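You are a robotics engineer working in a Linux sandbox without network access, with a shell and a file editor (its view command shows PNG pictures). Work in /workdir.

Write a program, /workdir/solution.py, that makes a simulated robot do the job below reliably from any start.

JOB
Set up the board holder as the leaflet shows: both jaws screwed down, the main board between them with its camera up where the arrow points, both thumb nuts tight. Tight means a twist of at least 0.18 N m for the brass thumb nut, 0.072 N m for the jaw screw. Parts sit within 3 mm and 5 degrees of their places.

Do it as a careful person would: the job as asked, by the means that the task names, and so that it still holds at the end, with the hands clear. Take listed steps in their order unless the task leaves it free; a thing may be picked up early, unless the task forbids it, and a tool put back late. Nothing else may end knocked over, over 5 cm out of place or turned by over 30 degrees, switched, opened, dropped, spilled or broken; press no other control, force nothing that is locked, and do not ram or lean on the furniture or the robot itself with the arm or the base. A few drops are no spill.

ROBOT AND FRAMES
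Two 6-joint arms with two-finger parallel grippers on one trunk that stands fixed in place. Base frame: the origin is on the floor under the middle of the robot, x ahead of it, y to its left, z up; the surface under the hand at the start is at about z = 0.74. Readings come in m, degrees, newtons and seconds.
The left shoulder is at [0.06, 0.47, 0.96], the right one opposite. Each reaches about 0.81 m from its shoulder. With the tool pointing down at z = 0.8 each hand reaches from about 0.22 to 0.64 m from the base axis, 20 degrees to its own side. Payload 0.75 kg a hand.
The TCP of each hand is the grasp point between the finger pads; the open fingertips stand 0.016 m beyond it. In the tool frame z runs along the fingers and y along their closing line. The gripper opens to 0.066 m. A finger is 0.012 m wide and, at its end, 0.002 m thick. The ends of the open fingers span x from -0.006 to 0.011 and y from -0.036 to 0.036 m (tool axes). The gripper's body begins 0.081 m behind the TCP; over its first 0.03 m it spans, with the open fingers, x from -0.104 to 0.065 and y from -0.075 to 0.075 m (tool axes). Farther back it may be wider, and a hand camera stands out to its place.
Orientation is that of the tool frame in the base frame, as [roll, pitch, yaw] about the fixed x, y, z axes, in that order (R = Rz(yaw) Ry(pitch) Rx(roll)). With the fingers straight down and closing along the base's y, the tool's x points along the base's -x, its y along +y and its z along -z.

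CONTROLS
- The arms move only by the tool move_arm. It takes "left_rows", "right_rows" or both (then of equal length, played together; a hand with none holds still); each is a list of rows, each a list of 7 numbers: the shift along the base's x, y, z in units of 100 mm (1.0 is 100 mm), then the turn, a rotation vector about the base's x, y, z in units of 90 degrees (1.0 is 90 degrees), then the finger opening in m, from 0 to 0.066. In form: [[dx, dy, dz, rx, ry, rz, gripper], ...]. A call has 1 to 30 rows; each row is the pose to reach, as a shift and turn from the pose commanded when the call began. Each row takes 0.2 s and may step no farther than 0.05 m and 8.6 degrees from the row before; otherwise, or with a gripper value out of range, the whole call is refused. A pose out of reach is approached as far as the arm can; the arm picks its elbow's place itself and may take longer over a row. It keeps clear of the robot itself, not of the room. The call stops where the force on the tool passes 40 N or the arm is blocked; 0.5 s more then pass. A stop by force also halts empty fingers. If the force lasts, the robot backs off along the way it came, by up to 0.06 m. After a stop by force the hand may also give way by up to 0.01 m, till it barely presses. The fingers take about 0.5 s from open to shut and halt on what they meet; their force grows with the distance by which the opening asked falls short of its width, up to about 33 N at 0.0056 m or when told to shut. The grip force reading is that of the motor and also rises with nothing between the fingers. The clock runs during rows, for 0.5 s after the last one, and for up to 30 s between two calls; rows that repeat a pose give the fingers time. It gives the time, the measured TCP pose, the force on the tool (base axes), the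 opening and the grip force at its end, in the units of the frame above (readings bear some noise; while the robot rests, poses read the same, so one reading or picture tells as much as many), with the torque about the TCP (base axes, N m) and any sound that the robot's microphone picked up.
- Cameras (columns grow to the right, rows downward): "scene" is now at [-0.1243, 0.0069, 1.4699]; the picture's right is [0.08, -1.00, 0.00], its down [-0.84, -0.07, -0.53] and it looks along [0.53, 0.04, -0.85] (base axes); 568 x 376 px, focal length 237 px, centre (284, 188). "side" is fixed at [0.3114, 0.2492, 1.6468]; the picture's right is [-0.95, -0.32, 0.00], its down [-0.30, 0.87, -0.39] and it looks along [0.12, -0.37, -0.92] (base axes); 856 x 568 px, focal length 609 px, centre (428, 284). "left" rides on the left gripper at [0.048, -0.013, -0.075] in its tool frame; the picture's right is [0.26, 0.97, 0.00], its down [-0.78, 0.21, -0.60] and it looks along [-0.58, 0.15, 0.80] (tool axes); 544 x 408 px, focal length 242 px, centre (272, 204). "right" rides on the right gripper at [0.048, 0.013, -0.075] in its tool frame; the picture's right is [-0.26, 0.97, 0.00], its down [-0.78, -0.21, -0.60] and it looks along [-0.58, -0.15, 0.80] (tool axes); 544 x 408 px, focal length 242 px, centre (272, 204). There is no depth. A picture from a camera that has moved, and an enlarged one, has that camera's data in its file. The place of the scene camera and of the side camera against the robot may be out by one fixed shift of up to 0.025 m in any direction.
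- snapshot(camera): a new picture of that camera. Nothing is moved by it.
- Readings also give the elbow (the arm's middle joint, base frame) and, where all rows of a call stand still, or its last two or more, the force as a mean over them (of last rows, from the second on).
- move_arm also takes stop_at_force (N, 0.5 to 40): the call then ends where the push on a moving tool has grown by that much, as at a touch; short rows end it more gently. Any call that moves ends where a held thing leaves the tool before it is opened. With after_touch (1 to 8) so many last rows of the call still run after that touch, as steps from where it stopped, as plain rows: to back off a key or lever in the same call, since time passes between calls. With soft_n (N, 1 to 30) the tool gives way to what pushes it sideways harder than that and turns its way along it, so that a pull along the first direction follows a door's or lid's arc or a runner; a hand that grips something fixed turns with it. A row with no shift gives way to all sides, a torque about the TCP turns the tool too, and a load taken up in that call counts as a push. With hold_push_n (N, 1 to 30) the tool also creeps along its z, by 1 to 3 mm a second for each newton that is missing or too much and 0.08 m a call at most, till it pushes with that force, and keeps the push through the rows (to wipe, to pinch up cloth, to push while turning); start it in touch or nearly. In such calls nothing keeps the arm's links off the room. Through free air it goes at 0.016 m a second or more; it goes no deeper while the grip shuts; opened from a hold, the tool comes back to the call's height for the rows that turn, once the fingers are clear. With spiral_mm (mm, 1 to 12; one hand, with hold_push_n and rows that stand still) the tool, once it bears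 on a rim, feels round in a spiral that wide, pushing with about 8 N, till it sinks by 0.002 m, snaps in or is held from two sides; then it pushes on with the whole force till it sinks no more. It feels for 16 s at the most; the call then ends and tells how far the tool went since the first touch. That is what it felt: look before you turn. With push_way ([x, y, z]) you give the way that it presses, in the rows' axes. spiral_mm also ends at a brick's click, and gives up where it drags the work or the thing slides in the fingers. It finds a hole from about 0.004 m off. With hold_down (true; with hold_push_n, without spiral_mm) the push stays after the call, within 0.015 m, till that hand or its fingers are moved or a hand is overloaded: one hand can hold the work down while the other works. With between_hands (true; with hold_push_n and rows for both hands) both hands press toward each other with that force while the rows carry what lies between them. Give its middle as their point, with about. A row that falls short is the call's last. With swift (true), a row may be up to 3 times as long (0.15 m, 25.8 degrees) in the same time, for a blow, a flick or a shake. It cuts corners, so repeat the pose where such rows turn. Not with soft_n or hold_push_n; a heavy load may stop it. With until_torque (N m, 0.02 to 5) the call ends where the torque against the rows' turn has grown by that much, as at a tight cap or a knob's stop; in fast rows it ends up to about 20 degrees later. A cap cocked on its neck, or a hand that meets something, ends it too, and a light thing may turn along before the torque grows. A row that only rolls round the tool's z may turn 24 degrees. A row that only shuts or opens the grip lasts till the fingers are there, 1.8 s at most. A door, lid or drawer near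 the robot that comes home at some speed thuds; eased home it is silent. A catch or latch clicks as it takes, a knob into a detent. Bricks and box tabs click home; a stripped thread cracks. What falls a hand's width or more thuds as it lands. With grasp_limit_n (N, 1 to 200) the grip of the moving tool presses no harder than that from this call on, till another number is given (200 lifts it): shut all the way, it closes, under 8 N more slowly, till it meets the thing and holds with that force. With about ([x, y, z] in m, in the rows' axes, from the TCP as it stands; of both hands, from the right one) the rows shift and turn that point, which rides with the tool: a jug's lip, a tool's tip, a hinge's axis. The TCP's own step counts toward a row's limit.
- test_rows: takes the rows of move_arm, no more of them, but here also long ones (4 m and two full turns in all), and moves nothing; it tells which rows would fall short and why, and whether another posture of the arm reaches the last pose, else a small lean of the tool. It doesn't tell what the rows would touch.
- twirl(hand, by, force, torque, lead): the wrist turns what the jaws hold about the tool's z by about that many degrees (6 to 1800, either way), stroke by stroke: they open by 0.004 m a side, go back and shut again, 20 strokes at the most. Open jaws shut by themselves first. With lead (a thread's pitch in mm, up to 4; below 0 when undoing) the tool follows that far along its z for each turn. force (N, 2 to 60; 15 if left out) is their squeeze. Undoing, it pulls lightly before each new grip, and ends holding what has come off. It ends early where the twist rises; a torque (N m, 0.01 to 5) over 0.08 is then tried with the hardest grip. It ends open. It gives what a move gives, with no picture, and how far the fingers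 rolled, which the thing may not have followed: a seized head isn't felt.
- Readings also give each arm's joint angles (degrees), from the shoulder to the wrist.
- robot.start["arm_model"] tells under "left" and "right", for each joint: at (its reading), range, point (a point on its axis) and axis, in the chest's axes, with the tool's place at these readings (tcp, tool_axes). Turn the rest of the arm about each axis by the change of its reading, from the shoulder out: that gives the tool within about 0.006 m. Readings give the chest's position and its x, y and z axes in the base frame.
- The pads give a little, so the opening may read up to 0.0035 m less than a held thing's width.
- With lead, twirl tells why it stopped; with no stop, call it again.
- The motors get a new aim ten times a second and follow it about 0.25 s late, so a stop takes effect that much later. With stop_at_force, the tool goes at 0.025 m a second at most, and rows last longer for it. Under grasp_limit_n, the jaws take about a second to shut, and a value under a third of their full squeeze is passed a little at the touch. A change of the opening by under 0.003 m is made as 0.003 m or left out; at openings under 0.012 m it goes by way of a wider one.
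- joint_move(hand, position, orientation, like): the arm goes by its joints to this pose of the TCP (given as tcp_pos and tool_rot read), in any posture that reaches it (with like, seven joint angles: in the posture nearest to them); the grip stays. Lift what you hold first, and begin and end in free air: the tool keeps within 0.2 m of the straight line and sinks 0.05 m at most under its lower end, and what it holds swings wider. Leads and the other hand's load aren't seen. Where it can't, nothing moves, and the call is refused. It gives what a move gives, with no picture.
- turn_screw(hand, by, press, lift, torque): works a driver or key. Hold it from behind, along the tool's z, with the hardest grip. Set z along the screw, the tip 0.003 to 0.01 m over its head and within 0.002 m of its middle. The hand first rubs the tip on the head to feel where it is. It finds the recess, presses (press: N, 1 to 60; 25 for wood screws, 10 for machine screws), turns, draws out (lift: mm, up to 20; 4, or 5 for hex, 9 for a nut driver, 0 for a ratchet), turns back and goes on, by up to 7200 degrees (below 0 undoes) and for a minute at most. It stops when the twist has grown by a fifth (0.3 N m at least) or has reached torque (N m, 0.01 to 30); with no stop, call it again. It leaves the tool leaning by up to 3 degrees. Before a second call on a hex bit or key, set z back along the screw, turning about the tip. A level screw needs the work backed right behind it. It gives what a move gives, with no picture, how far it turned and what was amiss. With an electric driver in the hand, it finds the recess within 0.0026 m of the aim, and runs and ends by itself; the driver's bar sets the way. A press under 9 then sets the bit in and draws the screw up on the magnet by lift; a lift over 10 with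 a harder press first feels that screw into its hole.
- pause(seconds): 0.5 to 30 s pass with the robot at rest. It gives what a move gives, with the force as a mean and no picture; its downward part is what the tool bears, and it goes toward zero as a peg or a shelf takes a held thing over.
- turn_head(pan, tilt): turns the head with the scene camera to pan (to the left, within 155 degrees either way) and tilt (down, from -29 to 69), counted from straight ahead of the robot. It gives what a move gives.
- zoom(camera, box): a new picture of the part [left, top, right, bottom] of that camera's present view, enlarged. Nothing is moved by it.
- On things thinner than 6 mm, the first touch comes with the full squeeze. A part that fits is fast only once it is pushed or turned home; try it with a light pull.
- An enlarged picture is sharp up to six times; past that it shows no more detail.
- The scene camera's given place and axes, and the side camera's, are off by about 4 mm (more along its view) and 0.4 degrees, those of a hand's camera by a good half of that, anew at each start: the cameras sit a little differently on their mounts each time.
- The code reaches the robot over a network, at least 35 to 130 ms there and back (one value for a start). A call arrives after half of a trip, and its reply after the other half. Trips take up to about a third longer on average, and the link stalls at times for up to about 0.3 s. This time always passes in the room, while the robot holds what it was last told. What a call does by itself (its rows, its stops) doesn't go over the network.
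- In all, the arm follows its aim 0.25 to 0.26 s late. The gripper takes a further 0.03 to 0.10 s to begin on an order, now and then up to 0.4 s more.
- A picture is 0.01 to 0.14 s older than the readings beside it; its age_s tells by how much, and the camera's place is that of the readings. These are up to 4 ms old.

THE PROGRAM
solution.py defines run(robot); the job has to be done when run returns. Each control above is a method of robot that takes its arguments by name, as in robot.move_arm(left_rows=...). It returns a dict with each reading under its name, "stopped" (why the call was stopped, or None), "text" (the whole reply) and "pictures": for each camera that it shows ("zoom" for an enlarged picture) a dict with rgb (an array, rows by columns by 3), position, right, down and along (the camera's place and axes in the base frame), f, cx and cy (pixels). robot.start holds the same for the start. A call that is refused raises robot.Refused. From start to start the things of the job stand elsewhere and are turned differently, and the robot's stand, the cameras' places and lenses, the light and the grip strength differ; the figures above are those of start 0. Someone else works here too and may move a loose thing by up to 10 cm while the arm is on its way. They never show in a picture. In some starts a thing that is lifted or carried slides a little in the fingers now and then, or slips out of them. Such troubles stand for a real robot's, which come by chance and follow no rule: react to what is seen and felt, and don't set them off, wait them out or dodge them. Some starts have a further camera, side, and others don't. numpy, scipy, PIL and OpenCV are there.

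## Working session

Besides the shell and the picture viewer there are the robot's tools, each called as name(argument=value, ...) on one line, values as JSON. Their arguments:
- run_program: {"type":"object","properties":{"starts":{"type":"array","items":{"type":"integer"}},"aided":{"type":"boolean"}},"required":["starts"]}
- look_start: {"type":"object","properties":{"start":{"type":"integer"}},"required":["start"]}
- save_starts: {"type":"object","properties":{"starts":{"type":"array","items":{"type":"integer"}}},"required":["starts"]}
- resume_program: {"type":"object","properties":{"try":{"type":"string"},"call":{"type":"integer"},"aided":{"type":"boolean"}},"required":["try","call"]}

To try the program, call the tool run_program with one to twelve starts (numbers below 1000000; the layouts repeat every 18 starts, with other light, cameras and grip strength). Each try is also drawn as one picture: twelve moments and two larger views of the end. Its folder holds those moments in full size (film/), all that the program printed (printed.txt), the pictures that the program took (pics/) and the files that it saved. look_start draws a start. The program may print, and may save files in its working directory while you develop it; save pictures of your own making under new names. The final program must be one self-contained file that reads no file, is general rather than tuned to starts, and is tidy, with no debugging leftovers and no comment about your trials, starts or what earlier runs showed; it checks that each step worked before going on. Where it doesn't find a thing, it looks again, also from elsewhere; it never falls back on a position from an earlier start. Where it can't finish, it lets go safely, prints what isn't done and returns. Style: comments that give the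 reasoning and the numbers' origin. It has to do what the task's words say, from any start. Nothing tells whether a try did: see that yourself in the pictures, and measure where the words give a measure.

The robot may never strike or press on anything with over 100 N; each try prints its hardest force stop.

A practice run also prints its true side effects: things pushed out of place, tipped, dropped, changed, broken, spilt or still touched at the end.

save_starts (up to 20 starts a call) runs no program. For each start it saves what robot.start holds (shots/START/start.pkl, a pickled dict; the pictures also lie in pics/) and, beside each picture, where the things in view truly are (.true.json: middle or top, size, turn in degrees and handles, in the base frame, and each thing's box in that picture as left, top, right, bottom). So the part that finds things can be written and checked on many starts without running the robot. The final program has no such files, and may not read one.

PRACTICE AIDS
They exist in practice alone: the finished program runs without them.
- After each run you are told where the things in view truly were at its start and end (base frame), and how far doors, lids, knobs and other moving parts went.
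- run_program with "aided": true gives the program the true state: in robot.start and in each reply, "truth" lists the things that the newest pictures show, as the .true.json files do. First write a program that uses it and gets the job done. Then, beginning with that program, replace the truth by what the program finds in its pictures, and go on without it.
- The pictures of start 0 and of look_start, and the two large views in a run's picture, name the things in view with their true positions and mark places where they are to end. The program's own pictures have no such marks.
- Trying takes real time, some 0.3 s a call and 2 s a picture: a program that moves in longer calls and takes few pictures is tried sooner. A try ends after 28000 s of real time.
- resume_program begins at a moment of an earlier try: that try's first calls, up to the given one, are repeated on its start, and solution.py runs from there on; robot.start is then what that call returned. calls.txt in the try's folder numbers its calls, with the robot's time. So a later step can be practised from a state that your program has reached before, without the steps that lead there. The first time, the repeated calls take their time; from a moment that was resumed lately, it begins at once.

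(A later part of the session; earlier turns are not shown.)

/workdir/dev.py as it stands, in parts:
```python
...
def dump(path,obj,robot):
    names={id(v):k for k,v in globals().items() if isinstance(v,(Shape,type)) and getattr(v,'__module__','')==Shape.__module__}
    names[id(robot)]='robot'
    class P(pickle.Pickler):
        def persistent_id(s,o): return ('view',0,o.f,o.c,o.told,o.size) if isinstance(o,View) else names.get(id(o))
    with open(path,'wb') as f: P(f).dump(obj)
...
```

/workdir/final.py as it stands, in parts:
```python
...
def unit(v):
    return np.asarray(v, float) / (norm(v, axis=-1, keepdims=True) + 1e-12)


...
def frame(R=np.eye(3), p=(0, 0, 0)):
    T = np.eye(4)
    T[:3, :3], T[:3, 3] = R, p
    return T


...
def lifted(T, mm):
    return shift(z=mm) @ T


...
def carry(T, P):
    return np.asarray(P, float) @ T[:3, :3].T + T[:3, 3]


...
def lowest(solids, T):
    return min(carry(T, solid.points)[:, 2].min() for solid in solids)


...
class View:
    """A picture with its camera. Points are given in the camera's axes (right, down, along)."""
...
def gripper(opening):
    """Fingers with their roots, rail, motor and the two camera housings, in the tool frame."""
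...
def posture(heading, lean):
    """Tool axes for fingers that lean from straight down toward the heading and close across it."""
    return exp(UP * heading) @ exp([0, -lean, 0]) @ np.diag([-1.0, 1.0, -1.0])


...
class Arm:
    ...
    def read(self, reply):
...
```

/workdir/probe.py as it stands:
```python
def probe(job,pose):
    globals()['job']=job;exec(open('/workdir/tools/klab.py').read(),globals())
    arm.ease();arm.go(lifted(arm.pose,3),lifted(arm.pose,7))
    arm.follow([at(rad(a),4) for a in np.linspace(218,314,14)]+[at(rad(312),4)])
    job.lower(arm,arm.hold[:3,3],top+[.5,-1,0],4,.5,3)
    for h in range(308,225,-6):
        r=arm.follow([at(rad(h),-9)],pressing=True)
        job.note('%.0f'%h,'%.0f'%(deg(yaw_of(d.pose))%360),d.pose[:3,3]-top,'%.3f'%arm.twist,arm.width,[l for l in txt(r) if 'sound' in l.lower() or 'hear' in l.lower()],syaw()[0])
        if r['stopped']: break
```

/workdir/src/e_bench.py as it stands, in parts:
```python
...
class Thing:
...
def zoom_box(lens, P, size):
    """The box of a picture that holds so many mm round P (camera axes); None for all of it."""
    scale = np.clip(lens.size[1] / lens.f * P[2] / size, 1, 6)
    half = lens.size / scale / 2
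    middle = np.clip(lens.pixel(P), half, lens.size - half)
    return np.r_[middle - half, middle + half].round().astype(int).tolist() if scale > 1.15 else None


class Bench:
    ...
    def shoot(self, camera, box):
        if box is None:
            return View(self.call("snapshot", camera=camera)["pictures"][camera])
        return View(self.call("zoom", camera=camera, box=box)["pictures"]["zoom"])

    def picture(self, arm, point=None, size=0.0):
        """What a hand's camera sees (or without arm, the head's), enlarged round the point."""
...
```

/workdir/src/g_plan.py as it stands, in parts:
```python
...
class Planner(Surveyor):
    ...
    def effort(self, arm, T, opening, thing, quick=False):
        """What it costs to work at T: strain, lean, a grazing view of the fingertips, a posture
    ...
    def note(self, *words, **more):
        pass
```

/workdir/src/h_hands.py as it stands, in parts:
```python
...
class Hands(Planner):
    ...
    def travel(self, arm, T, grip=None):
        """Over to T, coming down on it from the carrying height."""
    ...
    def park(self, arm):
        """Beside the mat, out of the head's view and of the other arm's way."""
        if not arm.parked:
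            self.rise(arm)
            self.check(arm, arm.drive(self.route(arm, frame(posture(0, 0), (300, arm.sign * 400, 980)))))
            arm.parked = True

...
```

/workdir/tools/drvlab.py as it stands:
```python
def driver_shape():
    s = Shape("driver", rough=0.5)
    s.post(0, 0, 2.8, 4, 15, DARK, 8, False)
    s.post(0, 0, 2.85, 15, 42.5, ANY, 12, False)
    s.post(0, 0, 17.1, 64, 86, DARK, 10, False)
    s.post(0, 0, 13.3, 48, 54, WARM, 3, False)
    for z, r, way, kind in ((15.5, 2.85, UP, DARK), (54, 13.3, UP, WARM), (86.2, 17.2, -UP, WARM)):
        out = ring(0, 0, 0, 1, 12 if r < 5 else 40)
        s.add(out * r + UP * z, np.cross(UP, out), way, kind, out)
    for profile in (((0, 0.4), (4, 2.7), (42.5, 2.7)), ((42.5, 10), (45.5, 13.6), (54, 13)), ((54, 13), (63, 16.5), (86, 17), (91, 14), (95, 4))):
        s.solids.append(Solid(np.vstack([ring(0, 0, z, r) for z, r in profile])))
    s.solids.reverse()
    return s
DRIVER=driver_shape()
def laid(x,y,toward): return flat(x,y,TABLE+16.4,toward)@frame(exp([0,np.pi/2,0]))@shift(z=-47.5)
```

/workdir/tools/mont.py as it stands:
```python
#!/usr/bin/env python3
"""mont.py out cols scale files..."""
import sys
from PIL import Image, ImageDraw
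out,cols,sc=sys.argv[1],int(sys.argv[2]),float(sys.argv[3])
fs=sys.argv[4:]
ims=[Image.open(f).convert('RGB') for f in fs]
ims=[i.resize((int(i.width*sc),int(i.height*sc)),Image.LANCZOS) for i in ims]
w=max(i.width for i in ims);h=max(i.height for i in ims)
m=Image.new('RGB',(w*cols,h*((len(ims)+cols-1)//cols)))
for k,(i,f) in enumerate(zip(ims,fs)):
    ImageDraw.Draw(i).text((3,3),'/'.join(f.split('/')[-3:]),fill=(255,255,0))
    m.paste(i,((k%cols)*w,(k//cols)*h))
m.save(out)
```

```bash
cd /workdir; cat src/c_parts.py; sed -n 1,135p src/b_edges.py
```

```text
# ----------------------------------------------------------------------------------------------
# The parts and the gripper, measured in close-ups. Each part stands on its own z = 0.
# ----------------------------------------------------------------------------------------------

TABLE = 740.0                  # height of the bench, from the task
PLATE, JAW_HIGH = 13.8, 12.0   # top of the holder's plate; thickness of a jaw
STUD_X, STUD_TOP, HOLE_X = 60.0, 41.0, 88.0
JAW_X = 69.0                   # a seated jaw's middle; its holes lie 9 inward and 19 outward of that
DECK = PLATE + JAW_HIGH        # what the board, the nuts and the screws' heads come to lie on
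BRACKET = 4.0                  # height of the jaws' brackets
NUT_R, NUT_HIGH, NUT_START = 14.0, 13.0, 33.0   # it slides down its stud that far before it bites
SHANK, HEAD, SHANK_R, HEAD_R = 18.0, 4.0, 2.5, 4.5
BLOCK_HIGH, BLOCK_X, BLOCK_SEAT = 16.0, 18.0, 4.4   # the screws' tips stand that high in their block
REST_HIGH = 11.0               # a white block that the board may lie on or lean against
TIP = np.array([2.5, 0.0, 16.0])   # midway between the fingertips, in the tool frame


def holder_shape():
    """The bolted base, with x along its arrow."""
    s = Shape("holder")
    s.solids.append(Solid(corners((-104, 104), (-45, 45), (0, PLATE))))
    for k in (1, -1):
        side, end = np.array([0, k, 0]), np.array([k, 0, 0])
        # The plate's far edge counts only from over 33 degrees up; lower, the rail hides it.
        for y, z, *edge in ((44.9, PLATE, side, DARK, unit(UP + 0.65 * side), side),
                            (44.9, 0, side - UP, DARK, side), (36.65, 17.8, side, LIGHT),
                            (32.4, 17.8, -side, LIGHT, UP, -side)):
            s.line((-97, k * y, z), (97, k * y, z), *edge, n=50)
        for y0, y1 in ((-45, -14), (14, 45)):
            s.line((k * 103.9, y0, PLATE), (k * 103.9, y1, PLATE), end, DARK, UP, end)
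            s.line((k * 103.9, y0, 0), (k * 103.9, y1, 0), end - UP, DARK, end)
        s.solids.append(Solid(corners((-100, 100), (k * 32, k * 36.6), (PLATE, 17.8))))
        s.circle(k * HOLE_X, 0, PLATE, 2.72, DARK)
        s.post(k * STUD_X, 0, 3, PLATE + 2, STUD_TOP - 2, LIGHT, 8)
        s.circle(k * STUD_X, 0, STUD_TOP, 2, ANY, 10)
        s.box(sorted((k * 103, k * 126)), (-12, 12), (0, 3), DARK, crease=None, foot=False, inset=2)
        s.circle(k * 116, 0, 6.4, 4.55, LIGHT)
    s.patch([(-13.6, -4.6), (0, -4.6), (0, -11), (13.85, 0), (0, 11), (0, 4.6), (-13.6, 4.6)], 14.1, WARM)
    s.patch([(82, -44.5), (98.7, -40.9), (82, -37.3)], 14.1, WARM)
    return s


def jaw_shape():
    """A jaw, with x from its brackets toward its screw hole."""
    s = Shape("jaw", 1.5)
    s.box((-29, 29), (-30, 30), (0, JAW_HIGH), BLUE)
    s.circle(STUD_X - JAW_X, 0, JAW_HIGH, 3.5, DARK, 20)
    s.circle(HOLE_X - JAW_X, 0, JAW_HIGH, 2.9, DARK, 20)
    for k in (1, -1):
        s.solids.append(Solid(corners((-26.5, -15), (k * 15.5, k * 27), (JAW_HIGH, JAW_HIGH + BRACKET))))
    return s


def board_shape():
    """The main board, with x toward its camera: the sheet, two shields, camera, chip and socket."""
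    s = Shape("board", 1.5)
    s.box((-50, 50), (-22, 22), (0, 1), GREEN, crease=None, inset=3)
    for xs, ys, top, kind in (((-30, -8), (-16, 16), 2.4, BARE), ((-4, 14), (-1, 17), 2.4, BARE),
                              ((22, 38), (-8, 8), 4.2, DARK), ((-3, 9), (-17, -6), 1.8, DARK),
                              ((-41, -35), (-12, 12), 1.5, DARK)):
        s.box(xs, ys, (1, top), kind, crease=None, foot=kind == DARK)
    return s


def nut_shape():
    s = Shape("thumb nut", rough=0.5)
    # The knurl's ribs reach the full radius; the rims average 0.42 less.
    s.rim(NUT_HIGH, NUT_R - 0.42, 1, WARM, ANY, 56)
    s.rim(0, NUT_R - 0.42, -1, WARM, None, 56)
    s.post(0, 0, NUT_R - 0.1, 0, NUT_HIGH, WARM, 6)
    s.circle(0, 0, NUT_HIGH, 3.28, ANY, 12)
    return s


def screw_shape():
    """A screw, standing on its tip. Bright steel mirrors its surroundings, so any edge counts."""
    s = Shape("screw", rough=0.15)
    s.post(0, 0, SHANK_R, 0.5, SHANK, ANY, 16)
    s.post(0, 0, HEAD_R, SHANK, SHANK + HEAD - 1, ANY, 3)
    s.rim(SHANK, HEAD_R, -1, ANY, None, 20)
    s.circle(0, 0, SHANK + HEAD - 1, HEAD_R, ANY, 20)   # the foot of the chamfer
    s.circle(0, 0, SHANK + HEAD, 3.65, ANY, 20)         # the flat top, round the recess
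    s.circle(0, 0, SHANK + HEAD, 2.87, ANY, 20)
    s.rim(0.3, SHANK_R - 0.2, -1, ANY, None, 12)
    return s


def block_shape():
    s = Shape("block", 1.5)
    s.box((-35, 35), (-14, 14), (0, BLOCK_HIGH), LIGHT, foot=False)
    return s


def finger_corners(k, opening, z):
    """Section of a finger at z, down to 26 behind its tip. The pads toe in by 5.8 degrees."""
    t = (TIP[2] - z) / 26
    xs, ys = (-2.5 - 9.45 * t, 7.5 + 4.65 * t), opening / 2 + np.array([-0.2 + 2.65 * t, 1.5 + 12.55 * t])
    return np.array([[xs[i], k * ys[j], z] for i, j in ((0, 0), (1, 0), (1, 1), (0, 1))])


def fingers_shape(opening):
    s = Shape()
    for k in (1, -1):
        tip, root = finger_corners(k, opening, TIP[2]), finger_corners(k, opening, -10)
        faces = unit(np.cross(np.roll(tip, -1, 0) - tip, root - tip))
        faces *= np.sign(((tip - np.r_[tip, root].mean(0)) * faces).sum(1))[:, None]
        for i in range(4):
            a, b = faces[i], faces[i - 1]
            s.line(tip[i], root[i], a + b, DARK, a, b, n=24)
            s.line(tip[i], root[i], a + b, DARK, b, a, n=24)
            s.line(tip[i], tip[(i + 1) % 4], UP + a, DARK, a, UP, n=3 if i % 2 else 10)
        s.solids.append(Solid(np.r_[tip, root]))
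    return s


@functools.lru_cache(None)
def gripper(opening):
    """Fingers with their roots, rail, motor and the two camera housings, in the tool frame."""
    solids = []
    for k in (1, -1):
        ys = k * (opening / 2 + np.array([4.5, 26.5]))
        solids.append(Solid(np.r_[finger_corners(k, opening, TIP[2]), finger_corners(k, opening, -28)]))
        solids.append(Solid(np.r_[finger_corners(k, opening, -26), corners((-28, 24), ys, (-36, -50)),
                                  corners((-20, 20), ys, (-72,))]))
    return solids + [Solid(corners(*box)) for box in (
        ((-24, 24), (-75, 75), (-98, -72)), ((-32, 32), (-30, 30), (-200, -98)),
        ((45, 65), (-24, 24), (-90, -68)), ((-104, -50), (-24, 24), (-125, -81)))]


HOLDER, JAW, BOARD, NUT, SCREW, BLOCK = (make() for make in (
    holder_shape, jaw_shape, board_shape, nut_shape, screw_shape, block_shape))


# ----------------------------------------------------------------------------------------------
# Pictures, and fitting the edges of a known shape to them
# ----------------------------------------------------------------------------------------------

ANY, DARK, LIGHT, BLUE, GREEN, WARM, BARE = range(7)   # what an edge has on its inner side


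def tints(rgb):
    """How strongly each kind shows; ratios, so that shade and brightness hardly count."""
    r, g, b = rgb[..., 0], rgb[..., 1], rgb[..., 2]
    total = r + g + b + 20
    light, blue, green = 0.5 * np.log(total), (b - r) / total, (2 * g - r - b) / total
    return np.stack([0 * total, -light, light, blue, green, -blue, -green], -1)


class View:
    """A picture with its camera. Points are given in the camera's axes (right, down, along)."""

    def __init__(self, picture):
        self.rgb = cv2.GaussianBlur(picture["rgb"].astype(np.float32), (0, 0), 0.7)
        self.f, self.c = picture["f"], np.array([picture["cx"], picture["cy"]], float)
        axes = np.array([picture[k] for k in ("right", "down", "along")]).T
        self.told = frame(Rotation.from_matrix(axes).as_matrix(), np.array(picture["position"]) * 1000)
        self.size = np.array(self.rgb.shape[1::-1])
        self.blockers = []   # (solid, its pose in the camera, margin): what is known to be in the way
        self.arm = None

    @property
    def camera(self):
        return self.arm.pose @ self.arm.eye if self.arm else self.told

    def pixel(self, P):
        return self.c + self.f * P[..., :2] / np.maximum(P[..., 2:], 1.0)

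    def ray(self, uv):
        xy = (np.asarray(uv, float) - self.c) / self.f
        return np.concatenate([xy, np.ones_like(xy[..., :1])], -1)

    def colour(self, uv):
        uv = (uv - 0.5).astype(np.float32)
        return cv2.remap(self.rgb, uv[..., 0], uv[..., 1], cv2.INTER_LINEAR, borderMode=cv2.BORDER_REPLICATE)

    def shows(self, P, others=()):
        uv = self.pixel(P)
        ok = (P[:, 2] > 10) & (uv > 4).all(1) & (uv < self.size - 4).all(1)
        for solid, pose, margin in [*self.blockers, *others]:
            back = inv(pose)
            ok[ok] = ~solid.hides(back[:3, 3], carry(back, P[ok]), margin)
        return ok


class Shape:
    """Edge samples of a part. Each has a place, a tangent, a way out of the part and a kind, and
    counts where its first face looks toward the eye and (for an outline) its second looks away."""

    def __init__(self, name="", spacing=2.0, rough=0.25):
        self.name, self.spacing, self.rough = name, spacing, rough   # between samples; how far edges may stray
        self.rows, self.posts, self.solids, self.table = [], [], [], None

    def add(self, P, tangent, out, kind, front=UP, back=(0, 0, 0)):
        parts = [np.broadcast_to(np.asarray(v, float), P.shape) for v in (P, tangent, out, front, back)]
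        self.rows.append(np.c_[np.hstack(parts), np.full(len(P), kind)])
        self.table = None

    def line(self, a, b, out, kind, front=UP, back=(0, 0, 0), n=None):
        a, b = np.asarray(a, float), np.asarray(b, float)
        n = n or max(2, round(norm(b - a) / self.spacing))
        self.add(a + np.outer((np.arange(n) + 1) / (n + 1), b - a), unit(b - a), out, kind, front, back)

    def patch(self, xy, z, kind):
        """A flat mark, its corners given anticlockwise."""
        P = np.c_[np.asarray(xy, float), np.full(len(xy), float(z))]
        for a, b in zip(P, np.roll(P, -1, 0)):
            self.line(a, b, np.cross(unit(b - a), UP), kind)

    def circle(self, x, y, z, r, kind, n=16, front=UP):
        out = ring(0, 0, 0, 1, n)
        self.add(out * r + (x, y, z), np.cross(UP, out), out, kind, front)

    def rim(self, z, r, face, kind, crease=None, n=24):
        """Where a round part's side meets its top (face 1) or its underside (face -1)."""
        out, end = ring(0, 0, 0, 1, n), UP * face
        P, along = out * r + UP * z, np.cross(UP, out)
        self.add(P, along, out + end, kind, end, out)
        self.add(P, along, out + end, kind, out, end)
        if crease is not None:
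            self.add(P, along, out, crease, unit(out - 0.15 * end))

    def box(self, xs, ys, zs, kind, crease=ANY, inset=0.0, foot=True):
        """An upright box: its outline, and with crease the top's edges over the sides in view."""
        self.solids.append(Solid(corners(xs, ys, zs)))
        xy = np.array([[xs[0], ys[0], 0], [xs[1], ys[0], 0], [xs[1], ys[1], 0], [xs[0], ys[1], 0]], float)
        low, high = UP * zs[0], UP * zs[1]
        for a, b in zip(xy, np.roll(xy, -1, 0)):
            along = unit(b - a)
            out, p, q = np.cross(along, UP), a + along * inset, b - along * inset
            self.line(p + high, q + high, out, kind, UP, out)
            if foot:
                self.line(p + low, q + low, out - UP, kind, out)
            if crease is not None:
                self.line(p + high, q + high, out, crease, unit(out - 0.15 * UP))
            if zs[1] - zs[0] > 8 and not inset:
                self.line(b + low, b + high, out + along, kind, out, along)
                self.line(b + low, b + high, out + along, kind, along, out)

    def post(self, x, y, r, z0, z1, kind, n=5, solid=True):
        """An upright cylinder, whose flanks depend on where it is seen from."""
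        self.posts.append((x, y, r, np.linspace(z0, z1, n + 2)[1:-1], kind))
        if solid:
            self.solids.append(Solid(np.r_[ring(x, y, z0, r), ring(x, y, z1, r)]))

    def samples(self, eye):
        if self.table is None:
            self.table = np.vstack(self.rows) if self.rows else np.zeros((0, 16))
        S = self.table
        look = unit(eye - S[:, :3])
        S = S[((S[:, 9:12] * look).sum(1) > 0.02) & ((S[:, 12:15] * look).sum(1) <= 0)]
        rows = [S[:, [0, 1, 2, 3, 4, 5, 6, 7, 8, 15]]]
        for x, y, r, zs, kind in self.posts:
            to = (eye - (x, y, 0)) * (1, 1, 0)
            c = r / max(norm(to), 1e-6)
            for side in (-1, 1) if c < 0.5 else ():
                out = unit(to) * c + side * np.cross(UP, unit(to)) * np.sqrt(1 - c * c)
                rows.append([[x + r * out[0], y + r * out[1], z, *UP, *out, kind] for z in zs])
        S = np.vstack(rows)
        for solid in self.solids:
            S = S[~solid.hides(eye, S[:, :3], -0.35)]
        return S


def find_edges(view, shape, pose, reach, others=()):
    """For each sample in view, the three best edges within reach pixels across it."""
    S = shape.samples(inv(pose)[:3, 3])
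```

resume_program(try="093_start18", call=1686, aided=true)

```text
start 18: the program ran to its end; ended at 1929 s after 2 calls; force stops 0; side effects: bh driver is still touched; picture: runs/094_start18/film.png
truly, at the start (base frame, m): blue holder jaw middle [0.502, 0.169, 0.748], turned 127.0 degrees; blue holder jaw middle [0.485, -0.204, 0.748], turned 13.0 degrees; green main board middle [0.334, 0.076, 0.742], turned -103.0 degrees; jaw screw middle [0.42, 0.205, 0.755], turned -90.0 degrees; jaw screw middle [0.42, 0.169, 0.755], turned -90.0 degrees; brass thumb nut middle [0.412, -0.186, 0.746], turned -58.0 degrees; brass thumb nut middle [0.444, -0.312, 0.746], turned 1.0 degrees; stubby screwdriver middle [0.328, 0.217, 0.756], turned -102.0 degrees; leaflet middle [0.748, -0.065, 0.873], turned -100.0 degrees
truly, at the end (base frame, m): blue holder jaw middle [0.485, 0.042, 0.762], turned 90.0 degrees; blue holder jaw middle [0.485, -0.097, 0.762], turned -90.0 degrees; green main board middle [0.334, 0.076, 0.742], turned -103.0 degrees; jaw screw middle [0.485, -0.115, 0.759], turned 36.0 degrees; jaw screw middle [0.485, 0.06, 0.759], turned -45.0 degrees; brass thumb nut middle [0.412, -0.186, 0.746], turned -58.0 degrees; brass thumb nut middle [0.444, -0.312, 0.746], turned 1.0 degrees; stubby screwdriver middle [0.486, 0.062, 0.821], turned 40.0 degrees; leaflet middle [0.748, -0.065, 0.873], turned -100.0 degrees; yellow screwdriver middle [0.368, -0.735, 0.81], turned 137.0 degrees
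File "/workdir/src/d_arm.py", line 218, in follow
    return self.drive([self.joints(T) for T in poses], grips, pressing, **options)
                       ~~~~~~~~~~~^^^
  File "/workdir/src/d_arm.py", line 115, in joints
    raise Trouble("a pose is out of the %s arm's reach" % self.side)
<run_path>.Trouble: a pose is out of the left arm's reach
```

```bash
cd /workdir; cat runs/094_start18/log.txt | grep -v "step\|scene" | cut -d' ' -f2- | cut -c1-150; sed -n 135,231p src/b_edges.py
```

```text
(most recent call last):
 File "<string>", line 50, in run
 File "<string>", line 4, in probe
 File "/workdir/src/d_arm.py", line 218, in follow
   return self.drive([self.joints(T) for T in poses], grips, pressing, **options)
                      ~~~~~~~~~~~^^^
 File "/workdir/src/d_arm.py", line 115, in joints
   raise Trouble("a pose is out of the %s arm's reach" % self.side)
a pose is out of the left arm's reach
t=1928/285
    S = shape.samples(inv(pose)[:3, 3])
    S = S[view.shows(carry(pose, S[:, :3]), others)]
    if len(S) < 6:
        return None
    uv = view.pixel(carry(pose, S[:, :3]))
    along = unit(view.pixel(carry(pose, S[:, :3] + 0.1 * S[:, 3:6])) - uv)
    across = np.c_[along[:, 1], -along[:, 0]]
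    outward = view.pixel(carry(pose, S[:, :3] + 0.1 * S[:, 6:9])) - uv
    across *= np.where((across * outward).sum(1) < 0, -1, 1)[:, None]
    s = np.arange(-reach - 3, reach + 3.01, 0.5)
    line = uv[:, None] + s[:, None] * across[:, None]
    colours = sum(view.colour(line + k * along[:, None]) for k in (-1, 0, 1)) / 3
    step = norm(colours[:, 8:-4] - colours[:, 4:-8], axis=2)
    kind = S[:, 9].astype(int)
    tint = tints(colours)[np.arange(len(S)), :, kind]
    fall = tint[:, 1:-11] - tint[:, 11:-1]
    fitting = np.where(kind[:, None] == ANY, 1.0, np.clip(fall / 0.12, 0, 1))
    left, mid, right = step[:, :-2], step[:, 1:-1], step[:, 2:]
    score = np.where((mid > left) & (mid >= right) & (mid > 7), np.sqrt(mid) * fitting[:, 1:-1], 0)
    place = s[7:-7] + 0.25 * (left - right) / np.minimum(left - 2 * mid + right, -1e-6)
    best = np.argsort(-score, 1)[:, :3]
    score, place = np.take_along_axis(score, best, 1), np.take_along_axis(place, best, 1)
    place[(score < 0.45 * score[:, :1]) | (score < 1.5)] = 1e3
    return S, across, (across * uv).sum(1)[:, None] + place


def misfit(view, pose, found):
    """How far each sample lies from its nearest edge, and how a nudge of the pose changes that."""
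    S, across, edges = found
    P = carry(pose, S[:, :3])
    off = edges - (across * view.pixel(P)).sum(1)[:, None]
    off = off[np.arange(len(S)), np.abs(off).argmin(1)]
    G = view.f / P[:, 2:] * np.c_[across, -(across * P[:, :2]).sum(1) / P[:, 2]]
    return off, np.c_[G, np.cross(P - pose[:3, 3], G)]


class Fit:
    """A part's pose in a camera, the information of that pose, and the share of edges that agree."""

    def __init__(self, pose, info=np.zeros((6, 6)), share=0.0, count=0):
        self.pose, self.info, self.share, self.count = pose, info, share, count

    def worth(self):
        return self.share * self.count


def fit(view, shape, pose, reaches=(10, 5, 3, 2), prior=None, others=()):
    """Pulls the shape onto the picture's edges. The prior is a pose and its information."""
    mean, firm = prior or (pose, spread(30, 0.5))
    grain = max(1.0, shape.rough * view.f / norm(pose[:3, 3]))   # in pixels
    for reach in np.maximum(reaches, 2 * grain).round():
        found = find_edges(view, shape, pose, reach, others)
        if found is None:
            return Fit(pose)
        for width in np.maximum(1.5 * grain, reach * np.array([1.3, 1.0, 0.8, 0.6])):
            off, J = misfit(view, pose, found)
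            # Neighbouring samples err together, so each counts for less than its own scatter says.
            weight = np.clip(1 - (off / width) ** 2, 0, 1) ** 2 / max(0.8 * grain, width / 6) ** 2
            info = J.T @ (J * weight[:, None])
            pose = nudge(pose, np.linalg.solve(info + firm, J.T @ (weight * off) + firm @ gap(mean, pose)))
    agree = np.abs(misfit(view, pose, found)[0]) < grain
    return Fit(pose, info, agree.mean(), int(agree.sum()))


def spread(mm, turn, R=np.eye(3)):
    """The information of a pose that is uncertain by so much along and about the axes of R."""
    B = np.kron(np.eye(2), R)
    return B @ np.diag(1 / np.r_[np.broadcast_to(mm, 3), np.broadcast_to(turn, 3)] ** 2) @ B.T


def seek(view, shape, pose, span, prior=None, others=(), tries=3):
    """Fits a shape that may lie up to span pixels from where it is expected."""
    small = cv2.GaussianBlur(tints(view.rgb).astype(np.float32), (0, 0), 2.5)
    gy, gx = np.gradient(small, axis=(0, 1))
    steps = np.arange(-span, span + 1, 3.0)
    moves = np.stack(np.meshgrid(steps, steps), -1).reshape(-1, 2)
    guesses = []
    for roll in rad([-4, 0, 4]):
        turned = nudge(pose, np.r_[0, 0, 0, unit(pose[:3, 3]) * roll])
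        found = find_edges(view, shape, turned, 2, others)
        if found is None:
            continue
        S, across = found[0][::2], found[1][::2]
        uv = view.pixel(carry(turned, S[:, :3]))
        at = np.clip((uv + moves[:, None]).astype(int), 0, view.size - 1)
        kind = S[:, 9].astype(int)
        pick = (at[..., 1], at[..., 0], np.where(kind == ANY, LIGHT, kind))
        fall = -(gx[pick] * across[:, 0] + gy[pick] * across[:, 1])
        score = np.clip(np.where(kind == ANY, 0.5 * np.abs(fall), fall), -0.005, 0.025).sum(1)
        for _ in range(tries):
            k, middle = score.argmax(), uv.mean(0)
            swing = np.cross(unit(view.ray(middle)), unit(view.ray(middle + moves[k])))
            guesses.append((score[k], frame(exp(swing)) @ turned))
            score[norm(moves - moves[k], axis=1) < 9] = -1e9
    guesses.sort(key=lambda g: -g[0])
    fits = [fit(view, shape, g, (12, 8, 5, 3, 2), prior, others) for _, g in guesses[:tries + 2]]
    return max(fits, key=lambda f: f.count, default=Fit(pose))
```

```bash
cd /workdir; sed -i 's/np.linspace(218,314,14)/np.linspace(232,314,13)/; s/range(308,225,-6)/range(308,234,-6)/' probe.py; cat src/f_survey.py
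```

```text
# ----------------------------------------------------------------------------------------------
# The survey: coloured patches in a view from above, each checked by fitting its shape
# ----------------------------------------------------------------------------------------------

AREA = (150.0, 950.0), (-560.0, 480.0)   # the bench in front of the robot, in x and y
CELL = 2.0                               # mm a pixel of the chart
LEAFLET_LEAN, LEAFLET_HIGH = rad(25), 310.0
COUNT = {JAW: 2, SCREW: 2, BOARD: 1, NUT: 2, BLOCK: 1}
LYING = np.arctan((HEAD_R - SHANK_R) / SHANK)   # a lying screw rests on its head's rim and its tip


def disc(mm):
    return cv2.getStructuringElement(cv2.MORPH_ELLIPSE, (2 * round(mm / CELL) + 1,) * 2)


def opened(mask, mm):
    return cv2.morphologyEx(mask.astype(np.uint8), cv2.MORPH_OPEN, disc(mm)) > 0


def prism(xy, high):
    s = Shape()
    hull = np.float32([xy - 1, xy + 1, xy + (1, -1)]).reshape(-1, 2)
    s.solids.append(Solid([[*p, z] for p in cv2.boxPoints(cv2.minAreaRect(hull)) for z in (TABLE, TABLE + high)]))
    return Thing(s, np.eye(4))


def cast(eye, points, z):
    """Where points appear on the level z to an eye."""
    return eye[:2] + (points[:, :2] - eye[:2]) * (eye[2] - z) / np.maximum(eye[2] - points[:, 2:], 30)


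def lying(x, y, toward, z=TABLE + 3.7):
    """The pose of a screw that lies with its middle at x, y and its head toward this bearing."""
    return flat(x, y, z, toward) @ frame(exp([0, np.pi / 2 - LYING, 0])) @ shift(z=-(SHANK + HEAD) / 2)


class Chart:
    """A picture redrawn as from straight above. Its colours are counted against the grey mat's,
    fitted as a smooth surface, so that neither the light nor the camera's colour cast matters."""

    def __init__(self, view):
        self.view, self.level, self.covers = view, TABLE + 6, []
        x, y = np.meshgrid(*(np.arange(*ends, CELL) for ends in AREA))
        P = carry(inv(view.camera), np.stack([x, y, 0 * x + self.level], -1))
        self.open = view.shows(P.reshape(-1, 3)).reshape(x.shape)
        shade = np.log(view.colour(view.pixel(P)) + 8)
        u, v = (x - 500) / 400, y / 400
        terms = np.stack([u ** 0, u, v, u * u, u * v, v * v], -1)
        mat = np.median(shade[self.open & (np.abs(x - 460) < 130) & (np.abs(y + 30) < 330)], 0) + 0 * shade
        for near in (0.16, 0.12, 0.1, 0.1):
            bare = self.largest(self.open & (norm(shade - mat, axis=-1) < near * np.sqrt(3))
                                & (np.ptp(shade - mat, axis=-1) < 0.1))
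            mat = terms @ np.linalg.lstsq(terms[bare][::7], shade[bare][::7], rcond=None)[0]
        self.mat = np.zeros(x.shape, np.uint8)
        cv2.fillConvexPoly(self.mat, cv2.convexHull(np.argwhere(bare)[:, ::-1].astype(np.int32)), 1)
        ratio, inside = np.exp(shade - mat), cv2.erode(self.mat, disc(4)) > 0
        r, g, b = np.moveaxis(ratio / ratio.sum(-1, keepdims=True), -1, 0)
        self.light = light = ratio.mean(-1).astype(np.float32)
        self.gold = (r - b > 0.2) & (g - b > 0.1) & (cv2.dilate(self.mat, disc(60)) > 0)
        self.blue, self.green, self.red, self.white, self.dark = (mask & inside for mask in (
            b - r > 0.2, (2 * g - r - b > 0.13) & (g > b), (r - g > 0.2) & (g - b < 0.1),
            (light > 1.08) & (np.abs(r - b) < 0.1), light < 0.62))
        self.glint = np.abs(light - cv2.medianBlur(cv2.medianBlur(light, 5), 5)) * inside

    @staticmethod
    def largest(mask):
        _, labels, stats, _ = cv2.connectedComponentsWithStats(opened(mask, 4).astype(np.uint8))
        if len(stats) < 2:
            raise Trouble("the mat isn't in view")
        return labels == 1 + stats[1:, cv2.CC_STAT_AREA].argmax()

    @staticmethod
    def cells(xy):
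        """The rows and columns of points of the chart."""
        return tuple(((xy - [AREA[0][0], AREA[1][0]]) / CELL).round().astype(np.int32).T[::-1])

    def patches(self, mask, least, most, close=0.0, upon=()):
        """The x, y of the pixels of each patch with an area in this range, the largest first. What
        known things cover is left out, but for those that a part may lie upon."""
        for thing, covered in self.covers:
            mask = mask if thing in upon else mask & ~covered
        mask = cv2.morphologyEx((mask & self.open).astype(np.uint8), cv2.MORPH_CLOSE, disc(close))
        _, labels, stats, _ = cv2.connectedComponentsWithStats(mask)
        areas = stats[:, cv2.CC_STAT_AREA] * CELL ** 2
        return [np.argwhere(labels == k)[:, ::-1] * CELL + [AREA[0][0], AREA[1][0]]
                for k in np.argsort(-areas) if k and least < areas[k] < most]

    def raised(self, xy, z):
        """Where points of the chart truly are if they lie at the height z."""
        eye = self.view.camera[:3, 3]
        return eye[:2] + (xy - eye[:2]) * (eye[2] - z) / (eye[2] - self.level)

    def cover(self, thing, margin):
        """Takes what a known thing hides out of the search."""
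        mask = np.zeros(self.open.shape, np.uint8)
        for solid in thing.shape.solids:
            xy = cast(self.view.camera[:3, 3], carry(thing.pose, solid.points), self.level)
            cv2.fillConvexPoly(mask, cv2.convexHull(np.column_stack(self.cells(xy)[::-1])), 1)
        self.covers.append((thing, cv2.dilate(mask, disc(margin)) > 0))


def extent(xy):
    """The middle of a patch and the bearing of its long sides."""
    box = cv2.boxPoints(cv2.minAreaRect(xy.astype(np.float32)))
    along = max(box[1] - box[0], box[2] - box[1], key=norm)
    return box.mean(0), np.arctan2(along[1], along[0])


class Surveyor(Bench):
    def __init__(self, robot):
        super().__init__(robot)
        self.leaflet = self.chart = None
        self.before = {}   # for each shape, the head's chart from before such a part was first lifted
        self.doubts = []   # where finds have come to nothing in the present step

    def trusted(self, thing):
        return sum(norm(thing.middle - point) < 15 for point in self.doubts) < 2

    def overview(self, pan, tilt):
        self.call("turn_head", pan=pan, tilt=tilt)
        self.head = self.shoot("scene", None)
        return Chart(self.picture(None, np.array([450, -40, TABLE]), 700))

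    def find_holder(self, chart):
        """The holder is the dark plate with an orange arrow on it. Its fit also tells how far the
        head's camera is off in height; its place then defines the frame that all else goes by."""
        around = cv2.blur(chart.dark.astype(np.float32), (30, 30)) > 0.5
        for xy in chart.patches(chart.gold & around, 120, 700):
            x, y = chart.raised(xy.mean(0), TABLE + PLATE)
            holder, view = Thing(HOLDER, None), self.picture(None, np.array([x, y, TABLE]), 220)
            guesses = [flat(x, y, TABLE, yaw) for yaw in rad(np.arange(0, 360, 10))]
            seen = self.recognise(view, holder, guesses, (10, 10, 15), (0.007, 0.007, 0.1))
            if seen.good:
                self.head_shift = shift(z=TABLE - seen.place[2, 3]) @ self.head_shift
                self.holder = Thing(HOLDER, flat(*seen.place[:2, 3], TABLE, yaw_of(seen.place)))
                return True
        return False

    def find_leaflet(self, chart):
        """The leaflet is the big white patch behind the holder; its near edge stands on the bench."""
        for xy in chart.patches(opened(chart.white, 2), 1e4, 1e6, 6):
            hull = cv2.approxPolyDP(cv2.convexHull(xy.astype(np.float32)), 6, True)[:, 0]
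            a, b = max(zip(hull, np.roll(hull, -1, 0)), key=lambda e: e[0][1] - e[1][1] - abs(e[0][0] - e[1][0]))
            a, b = chart.raised(np.array([a, b]), TABLE)
            if norm(a - b) > 150 and abs((a + b)[1] / 2 - self.holder.pose[1, 3]) < 250:
                s, half = Shape(), norm(a - b) / 2 + 5
                back, top = LEAFLET_HIGH * np.sin(LEAFLET_LEAN), LEAFLET_HIGH * np.cos(LEAFLET_LEAN)
                s.solids.append(Solid([[x, y, z] for x, z in ((-3, 0), (back, top), (back + 40, 0)) for y in (-half, half)]))
                self.leaflet = Thing(s, flat(*(a + b) / 2, TABLE, np.arctan2(b[0] - a[0], a[1] - b[1])))
                return True
        return False

    def silhouette(self, view, thing, span):
        """Seeks a lying screw within span mm. Its edges hardly show against the grey, but it is
        rough with thread and highlights where the mat and its shadows are smooth."""
        middle, eye = carry(thing.pose, UP * (SHANK + HEAD) / 2), view.camera[:3, 3]
        cell = max(0.3, 0.8 * norm(middle - eye) / view.f)
        n, steps = round(20 / cell), np.arange(-span - 20, span + 20, cell)
        x, y = np.meshgrid(middle[0] + steps, middle[1] + steps)
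        P = carry(inv(view.camera), np.stack([x, y, 0 * x + middle[2]], -1))
        shown = view.shows(P.reshape(-1, 3), self.hiders(view, thing)).reshape(x.shape)
        shown = cv2.erode(shown.astype(np.uint8), np.ones((5, 5))) > 0
        light = np.log(view.colour(view.pixel(P)).sum(-1) + 60)
        levels = np.clip((light - 4.5) * 110, 0, 255).astype(np.uint8)
        # Of the two measures, the median's is blind to straight edges and the mean's to broad patches.
        detail = np.minimum(*(cv2.GaussianBlur(np.abs(rest), (0, 0), 0.8) for rest in (
            light - cv2.GaussianBlur(light, (0, 0), 1.0), (levels - 1.0 * cv2.medianBlur(levels, 7)) / 110)))
        grain = 2 * np.median(detail)
        detail = cv2.morphologyEx(detail, cv2.MORPH_CLOSE, np.ones((5, 5)))
        rough = np.float32((np.clip((detail - grain - 0.003) / (grain + 0.004), 0, 1) - 0.5) * shown)
        fits = []
        for yaw in rad(np.arange(0, 360, 5)):
            inside = np.zeros((2 * n + 1,) * 2, np.uint8)
            for solid in SCREW.solids:
                xy = cast(eye, carry(lying(*middle[:2], yaw, middle[2]), solid.points), middle[2]) - middle[:2]
                cv2.fillConvexPoly(inside, cv2.convexHull(np.int32(xy / cell + n + 0.5)), 1)
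            inside = cv2.dilate(inside, np.ones((3, 3)))
            around = cv2.dilate(inside, disc(3 * CELL / cell))
            _, score, _, (column, row) = cv2.minMaxLoc(
                cv2.matchTemplate(rough, np.float32((4.0 * inside - 2.0 * around) / around.sum()), cv2.TM_CCORR))
            fits.append(Fit(lying(x[0, column + n], y[row + n, 0], yaw, middle[2]), share=score))
        seen = max(fits, key=lambda seen: seen.share)
        seen.view, seen.place, seen.good = view, seen.pose, seen.share > 0.6
        return seen

    @staticmethod
    def guesses(shape, chart, xy):
        """Poses to start a fit from, for a patch; and by how many mm and radians they may be off."""
        middle, bearing = extent(xy)
        x, y = chart.raised(middle, TABLE + (4 if shape is SCREW else shape.solids[0].middle[2]))
        round_about, level = rad(np.arange(0, 360, 15)), ((5, 5, 2), (0.01, 0.01, 0.15))
        if shape is JAW:
            return [flat(x, y, TABLE, yaw) for yaw in round_about], *level
        if shape is BOARD:   # flat on the mat, on its rest, or propped up against that
            return [flat(*chart.raised(middle, TABLE + z), TABLE + z, bearing + yaw) @ frame(exp([rad(roll), 0, 0]))
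                    for yaw in (0, np.pi) for z, roll in ((0, 0), (REST_HIGH, 0), (7, 17), (7, -17))], (6, 6, 4), (0.15,) * 3
        if shape is SCREW:
            return [lying(x, y, bearing)], *level
        return [flat(x + dx, y, TABLE, bearing + yaw) for dx in (-5, 0, 5)
                for yaw in ((-0.15, 0, 0.15) if shape is BLOCK else (0,))], *level

    def tumbles(self, shape, chart, xy):
        """The same for a part that has fallen on or against the holder."""
        middle, centre = extent(xy)[0], shape.solids[0].middle
        half = 3.7 if shape is SCREW else centre[2]
        for z in np.arange(TABLE + DECK + 12, TABLE + half, -1):   # along the ray till it would rest on something
            point = np.r_[chart.raised(middle, z), z]
            if any(solid.distance(carry(inv(thing.pose), point)) < half
                   for thing in [self.holder, *self.fitted] for solid in thing.shape.solids[:1]):
                break
        if shape is SCREW:   # lying there, or else standing in a hole close by
            holes = [self.holder.pose @ shift(x, 0, PLATE - 0.8) for x in (-HOLE_X, HOLE_X)]
            return [lying(*point[:2], 0, z + 0.5)] + [hole for hole in holes if norm((hole[:3, 3] - point)[:2]) < 15], 1, 0.02
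        yaws = (0,) if shape is NUT else rad(np.arange(0, 360, 15))
        tilts = np.vstack([ring(0, 0, 0, rad(tilt), n) for tilt, n in ((0, 1), (15, 5), (32, 8))])
        return [frame(exp(tilt) @ exp(UP * yaw), point) @ shift(*-centre) for yaw in yaws for tilt in tilts], 6, (0.2,) * 3

    def identify(self, chart, shape, patches, wanted, fallen):
        """Looks closely at each patch; the best fits join the loose things."""
        found = []
        for xy in patches if wanted > 0 else ():
            guesses, mm, turn = (self.tumbles if fallen else self.guesses)(shape, chart, xy)
            thing = Thing(shape, guesses[0], self.holder if fallen else None)
            view = self.picture(chart.view.arm, thing.middle, 150)
            seen = self.recognise(view, thing, guesses[-1:] if shape is SCREW else guesses, mm, turn)
            if shape is SCREW and not (seen.good and tilt_of(seen.place) < 0.2):
                seen = self.silhouette(view, thing, 8)
            thing.pose = seen.place if fallen else self.grounded(seen, shape)
            filled = self.holes(view, thing) if shape is BLOCK else []
            if seen.share > 0.6 and filled is not None:
                found.append((seen.share, thing, filled))
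        for _, thing, filled in sorted(found, key=lambda entry: -entry[0]):
            if wanted and all(norm(thing.middle - other.middle) > 8 for other in self.loose if other.shape is shape):
                self.loose += [thing] + [Thing(SCREW, thing.pose @ shift(x, 0, BLOCK_SEAT), thing) for x in filled]
                chart.cover(thing, 3)
                wanted -= self.trusted(thing)

    @staticmethod
    def grounded(seen, shape):
        """A fit is least sure of the distance: a part on the mat is slid along the line of sight till
        it touches the mat. Only the board may lie higher, on its rest."""
        ray = seen.place[:3, 3] - seen.view.camera[:3, 3]
        low = lowest(shape.solids, seen.place) - TABLE
        floor = REST_HIGH * (shape is BOARD and low > REST_HIGH / 2 and tilt_of(seen.place) < 0.07)
        return shift(*ray * (floor - low) / ray[2]) @ seen.place

    @staticmethod
    def holes(view, block):
        """Which of the block's holes have a screw; None if it has no holes, as the board's rest."""
        def light(x, z):
            P = np.vstack([ring(x, 0, z, r) for r in (0.7, 2, 3.3)])
            return view.colour(view.pixel(carry(inv(view.camera) @ block.pose, P))[None]).sum(-1)
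        white, places = np.median(light(0, BLOCK_HIGH)), (-BLOCK_X, BLOCK_X)
        if all(light(x, BLOCK_HIGH).min() < 0.7 * white for x in places):
            return [x for x in places if (light(x, BLOCK_SEAT + SHANK + HEAD) < 0.8 * white).mean() > 0.2]

    def search(self, chart, shape, fallen=False):
        """Looks for the missing parts of a shape among the patches of their colour and size (in mm2)."""
        upon = [thing for thing in [self.holder, *self.fitted] if thing.shape is not shape] * fallen
        if shape is SCREW:   # a lying one: anything small that stands out from the mat, or is new on the holder
            if fallen and norm(gap(chart.view.camera, self.before[SCREW].view.camera)[3:]) > rad(2):
                return
            odd = np.abs(chart.light - self.before[SCREW].light) if fallen else chart.glint
            patches = [xy for xy in chart.patches(odd > 0.09, 16, 500, 4, upon) if np.ptp(xy, axis=0).max() < 36]
            patches.sort(key=lambda xy: -odd[chart.cells(xy)].sum())
        else:   # the board's green is cut up by its shields, so wider gaps are closed
            patches = chart.patches(*{JAW: (chart.blue, 1200, 6000, 6), NUT: (chart.gold, 250, 1500, 2),
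                                      BOARD: (chart.green, 1000, 7000, 18), BLOCK: (chart.white, 900, 4500, 6)}[shape], upon)
        missing = COUNT[shape] - sum(thing.shape is shape and self.trusted(thing) for thing in self.fitted + self.loose)
        self.identify(chart, shape, patches[:4], missing, fallen)

    def survey(self, chart):
        """Finds the loose parts anew, and what else lies about."""
        self.loose = [thing for thing in self.loose if self.mounted(thing) and self.trusted(thing)]
        self.clutter, self.chart = [self.leaflet], chart
        for thing in self.things:
            chart.cover(thing, 3)
        for shape in (JAW, NUT, BOARD, BLOCK):
            self.search(chart, shape)
        # The driver stays where it is: a red and black handle 34 thick, with a bright shaft.
        thick = opened(chart.red | chart.dark, 6)
        for xy in chart.patches(chart.red | chart.dark | (chart.glint > 0.12), 900, 6000, 4):
            cells, xy = chart.cells(xy), chart.raised(xy, TABLE + 17)
            if chart.red[cells].any() and thick[cells].any():
                self.clutter += [prism(xy[thick[cells]], 34), prism(xy, 19)]
        self.clutter += [prism(xy, 11) for xy in chart.patches(chart.white, 150, 3000, 4)]
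        for thing in self.clutter:
            chart.cover(thing, 3)
        self.search(chart, SCREW)
```

resume_program(try="093_start18", call=1686, aided=true)

```text
start 18: the program ran to its end; ended at 1929 s after 2 calls; force stops 0; side effects: bh driver is still touched; bh driver does not stay where it was left; picture: runs/095_start18/film.png
truly, at the start (base frame, m): blue holder jaw middle [0.502, 0.169, 0.748], turned 127.0 degrees; blue holder jaw middle [0.485, -0.204, 0.748], turned 13.0 degrees; green main board middle [0.334, 0.076, 0.742], turned -103.0 degrees; jaw screw middle [0.42, 0.205, 0.755], turned -90.0 degrees; jaw screw middle [0.42, 0.169, 0.755], turned -90.0 degrees; brass thumb nut middle [0.412, -0.186, 0.746], turned -58.0 degrees; brass thumb nut middle [0.444, -0.312, 0.746], turned 1.0 degrees; stubby screwdriver middle [0.328, 0.217, 0.756], turned -102.0 degrees; leaflet middle [0.748, -0.065, 0.873], turned -100.0 degrees
truly, at the end (base frame, m): blue holder jaw middle [0.485, 0.042, 0.762], turned 90.0 degrees; blue holder jaw middle [0.485, -0.097, 0.762], turned -90.0 degrees; green main board middle [0.334, 0.076, 0.742], turned -103.0 degrees; jaw screw middle [0.485, -0.115, 0.759], turned 36.0 degrees; jaw screw middle [0.485, 0.06, 0.759], turned -45.0 degrees; brass thumb nut middle [0.412, -0.186, 0.746], turned -58.0 degrees; brass thumb nut middle [0.444, -0.312, 0.746], turned 1.0 degrees; stubby screwdriver middle [0.487, 0.062, 0.823], turned 39.0 degrees; leaflet middle [0.748, -0.065, 0.873], turned -100.0 degrees; yellow screwdriver middle [0.368, -0.735, 0.81], turned 137.0 degrees
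File "/workdir/src/d_arm.py", line 218, in follow
    return self.drive([self.joints(T) for T in poses], grips, pressing, **options)
                       ~~~~~~~~~~~^^^
  File "/workdir/src/d_arm.py", line 115, in joints
    raise Trouble("a pose is out of the %s arm's reach" % self.side)
<run_path>.Trouble: a pose is out of the left arm's reach
```

```bash
cd /workdir; cat runs/095_start18/log.txt | grep -v "step\|scene" | cut -d' ' -f2- | cut -c1-150
```

```text
(most recent call last):
 File "<string>", line 50, in run
 File "<string>", line 4, in probe
 File "/workdir/src/d_arm.py", line 218, in follow
   return self.drive([self.joints(T) for T in poses], grips, pressing, **options)
                      ~~~~~~~~~~~^^^
 File "/workdir/src/d_arm.py", line 115, in joints
   raise Trouble("a pose is out of the %s arm's reach" % self.side)
a pose is out of the left arm's reach
t=1928/2
```

```bash
cd /workdir; echo /workdir/runs/070_start18/ck931_mount.pkl > resume.txt; grep -n "^93[0-4] " runs/070_start18/calls.txt
cat > probe.py <<'E'
def probe(job,*args):
    exec(open('/workdir/tools/drvlab.py').read(),globals())
    arm=job.arms[0];d=Thing(DRIVER,laid(323,218,rad(78)));job.clutter=[job.leaflet];job.loose.append(d);mid=carry(d.pose,UP*47)
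    for a in job.arms: job.park(a)
    r=job.robot.snapshot(camera='side');lens=View(r['pictures']['side'])
    job.shoot('side',zoom_box(lens,carry(inv(lens.told),mid+[4,0,0]),100))
    job.picture(None,mid,100)
    out=[]
    for h,l in ((-12,45),(168,-40),(78,-40),(78,-20),(-102,20),(-12,0)):
        R=posture(rad(h),rad(l));T=frame(R,mid-R@(arm.eye[:3,3]+170*unit([-.42,.08,.9])))
        if lowest(gripper(66),T)<TABLE+42: T=lifted(T,TABLE+42-lowest(gripper(66),T))
        c=job.effort(arm,T,66,Thing(HOLDER,None));job.note(h,l,c)
        if c<50:
            job.travel(arm,T,66);v=job.picture(arm,mid,130);job.note('pic',view=v,things=[]);out.append((v.camera,v.f,v.c,v.rgb))
    pickle.dump(out,open('views.pkl','wb'))
E
```

```text
930:930 1115.6 s snapshot
931:931 1115.8 s zoom
932:932 1116.9 s move_arm
933:933 1118.1 s move_arm
934:934 1122.5 s move_arm
```

resume_program(try="070_start18", call=931, aided=true)

```text
start 18: the program ran to its end; ended at 1142 s after 14 calls; force stops 0; side effects: none; picture: runs/096_start18/film.png
truly, at the start (base frame, m): blue holder jaw middle [0.502, 0.169, 0.748], turned 127.0 degrees; blue holder jaw middle [0.485, -0.204, 0.748], turned 13.0 degrees; green main board middle [0.334, 0.076, 0.742], turned -103.0 degrees; jaw screw middle [0.42, 0.205, 0.755], turned -90.0 degrees; jaw screw middle [0.42, 0.169, 0.755], turned -90.0 degrees; brass thumb nut middle [0.412, -0.186, 0.746], turned -58.0 degrees; brass thumb nut middle [0.444, -0.312, 0.746], turned 1.0 degrees; stubby screwdriver middle [0.328, 0.217, 0.756], turned -102.0 degrees; leaflet middle [0.748, -0.065, 0.873], turned -100.0 degrees
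truly, at the end (base frame, m): blue holder jaw middle [0.485, 0.042, 0.762], turned 90.0 degrees; blue holder jaw middle [0.485, -0.097, 0.762], turned -90.0 degrees; green main board middle [0.334, 0.076, 0.742], turned -103.0 degrees; jaw screw middle [0.485, -0.115, 0.759], turned 36.0 degrees; brass thumb nut middle [0.412, -0.186, 0.746], turned -58.0 degrees; brass thumb nut middle [0.444, -0.312, 0.746], turned 1.0 degrees; stubby screwdriver middle [0.328, 0.217, 0.756], turned -102.0 degrees; yellow screwdriver middle [0.368, -0.735, 0.81], turned 137.0 degrees
```

```bash
cd /workdir; cat runs/096_start18/log.txt; ls runs/096_start18/pics/*.png; rm -f /tmp/a.png; python tools/mont.py /tmp/a.png 3 0.9 runs/096_start18/d0*.jpg
```

```text
c935 -12 45 inf
c935 168 -40 inf
c935 78 -40 1.12
c937 pic #1
c937 78 -20 0.27
c939 pic #2
c939 -102 20 0.28
c942 pic #3
c942 -12 0 0.00
c944 pic #4
end t=1141/811
runs/096_start18/pics/1001_zoom.png
runs/096_start18/pics/1004_zoom.png
runs/096_start18/pics/1007_zoom.png
runs/096_start18/pics/992_zoom.png
runs/096_start18/pics/995_side.png
runs/096_start18/pics/996_zoom.png
runs/096_start18/pics/997_zoom.png
runs/096_start18/pics/999_zoom.png
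```

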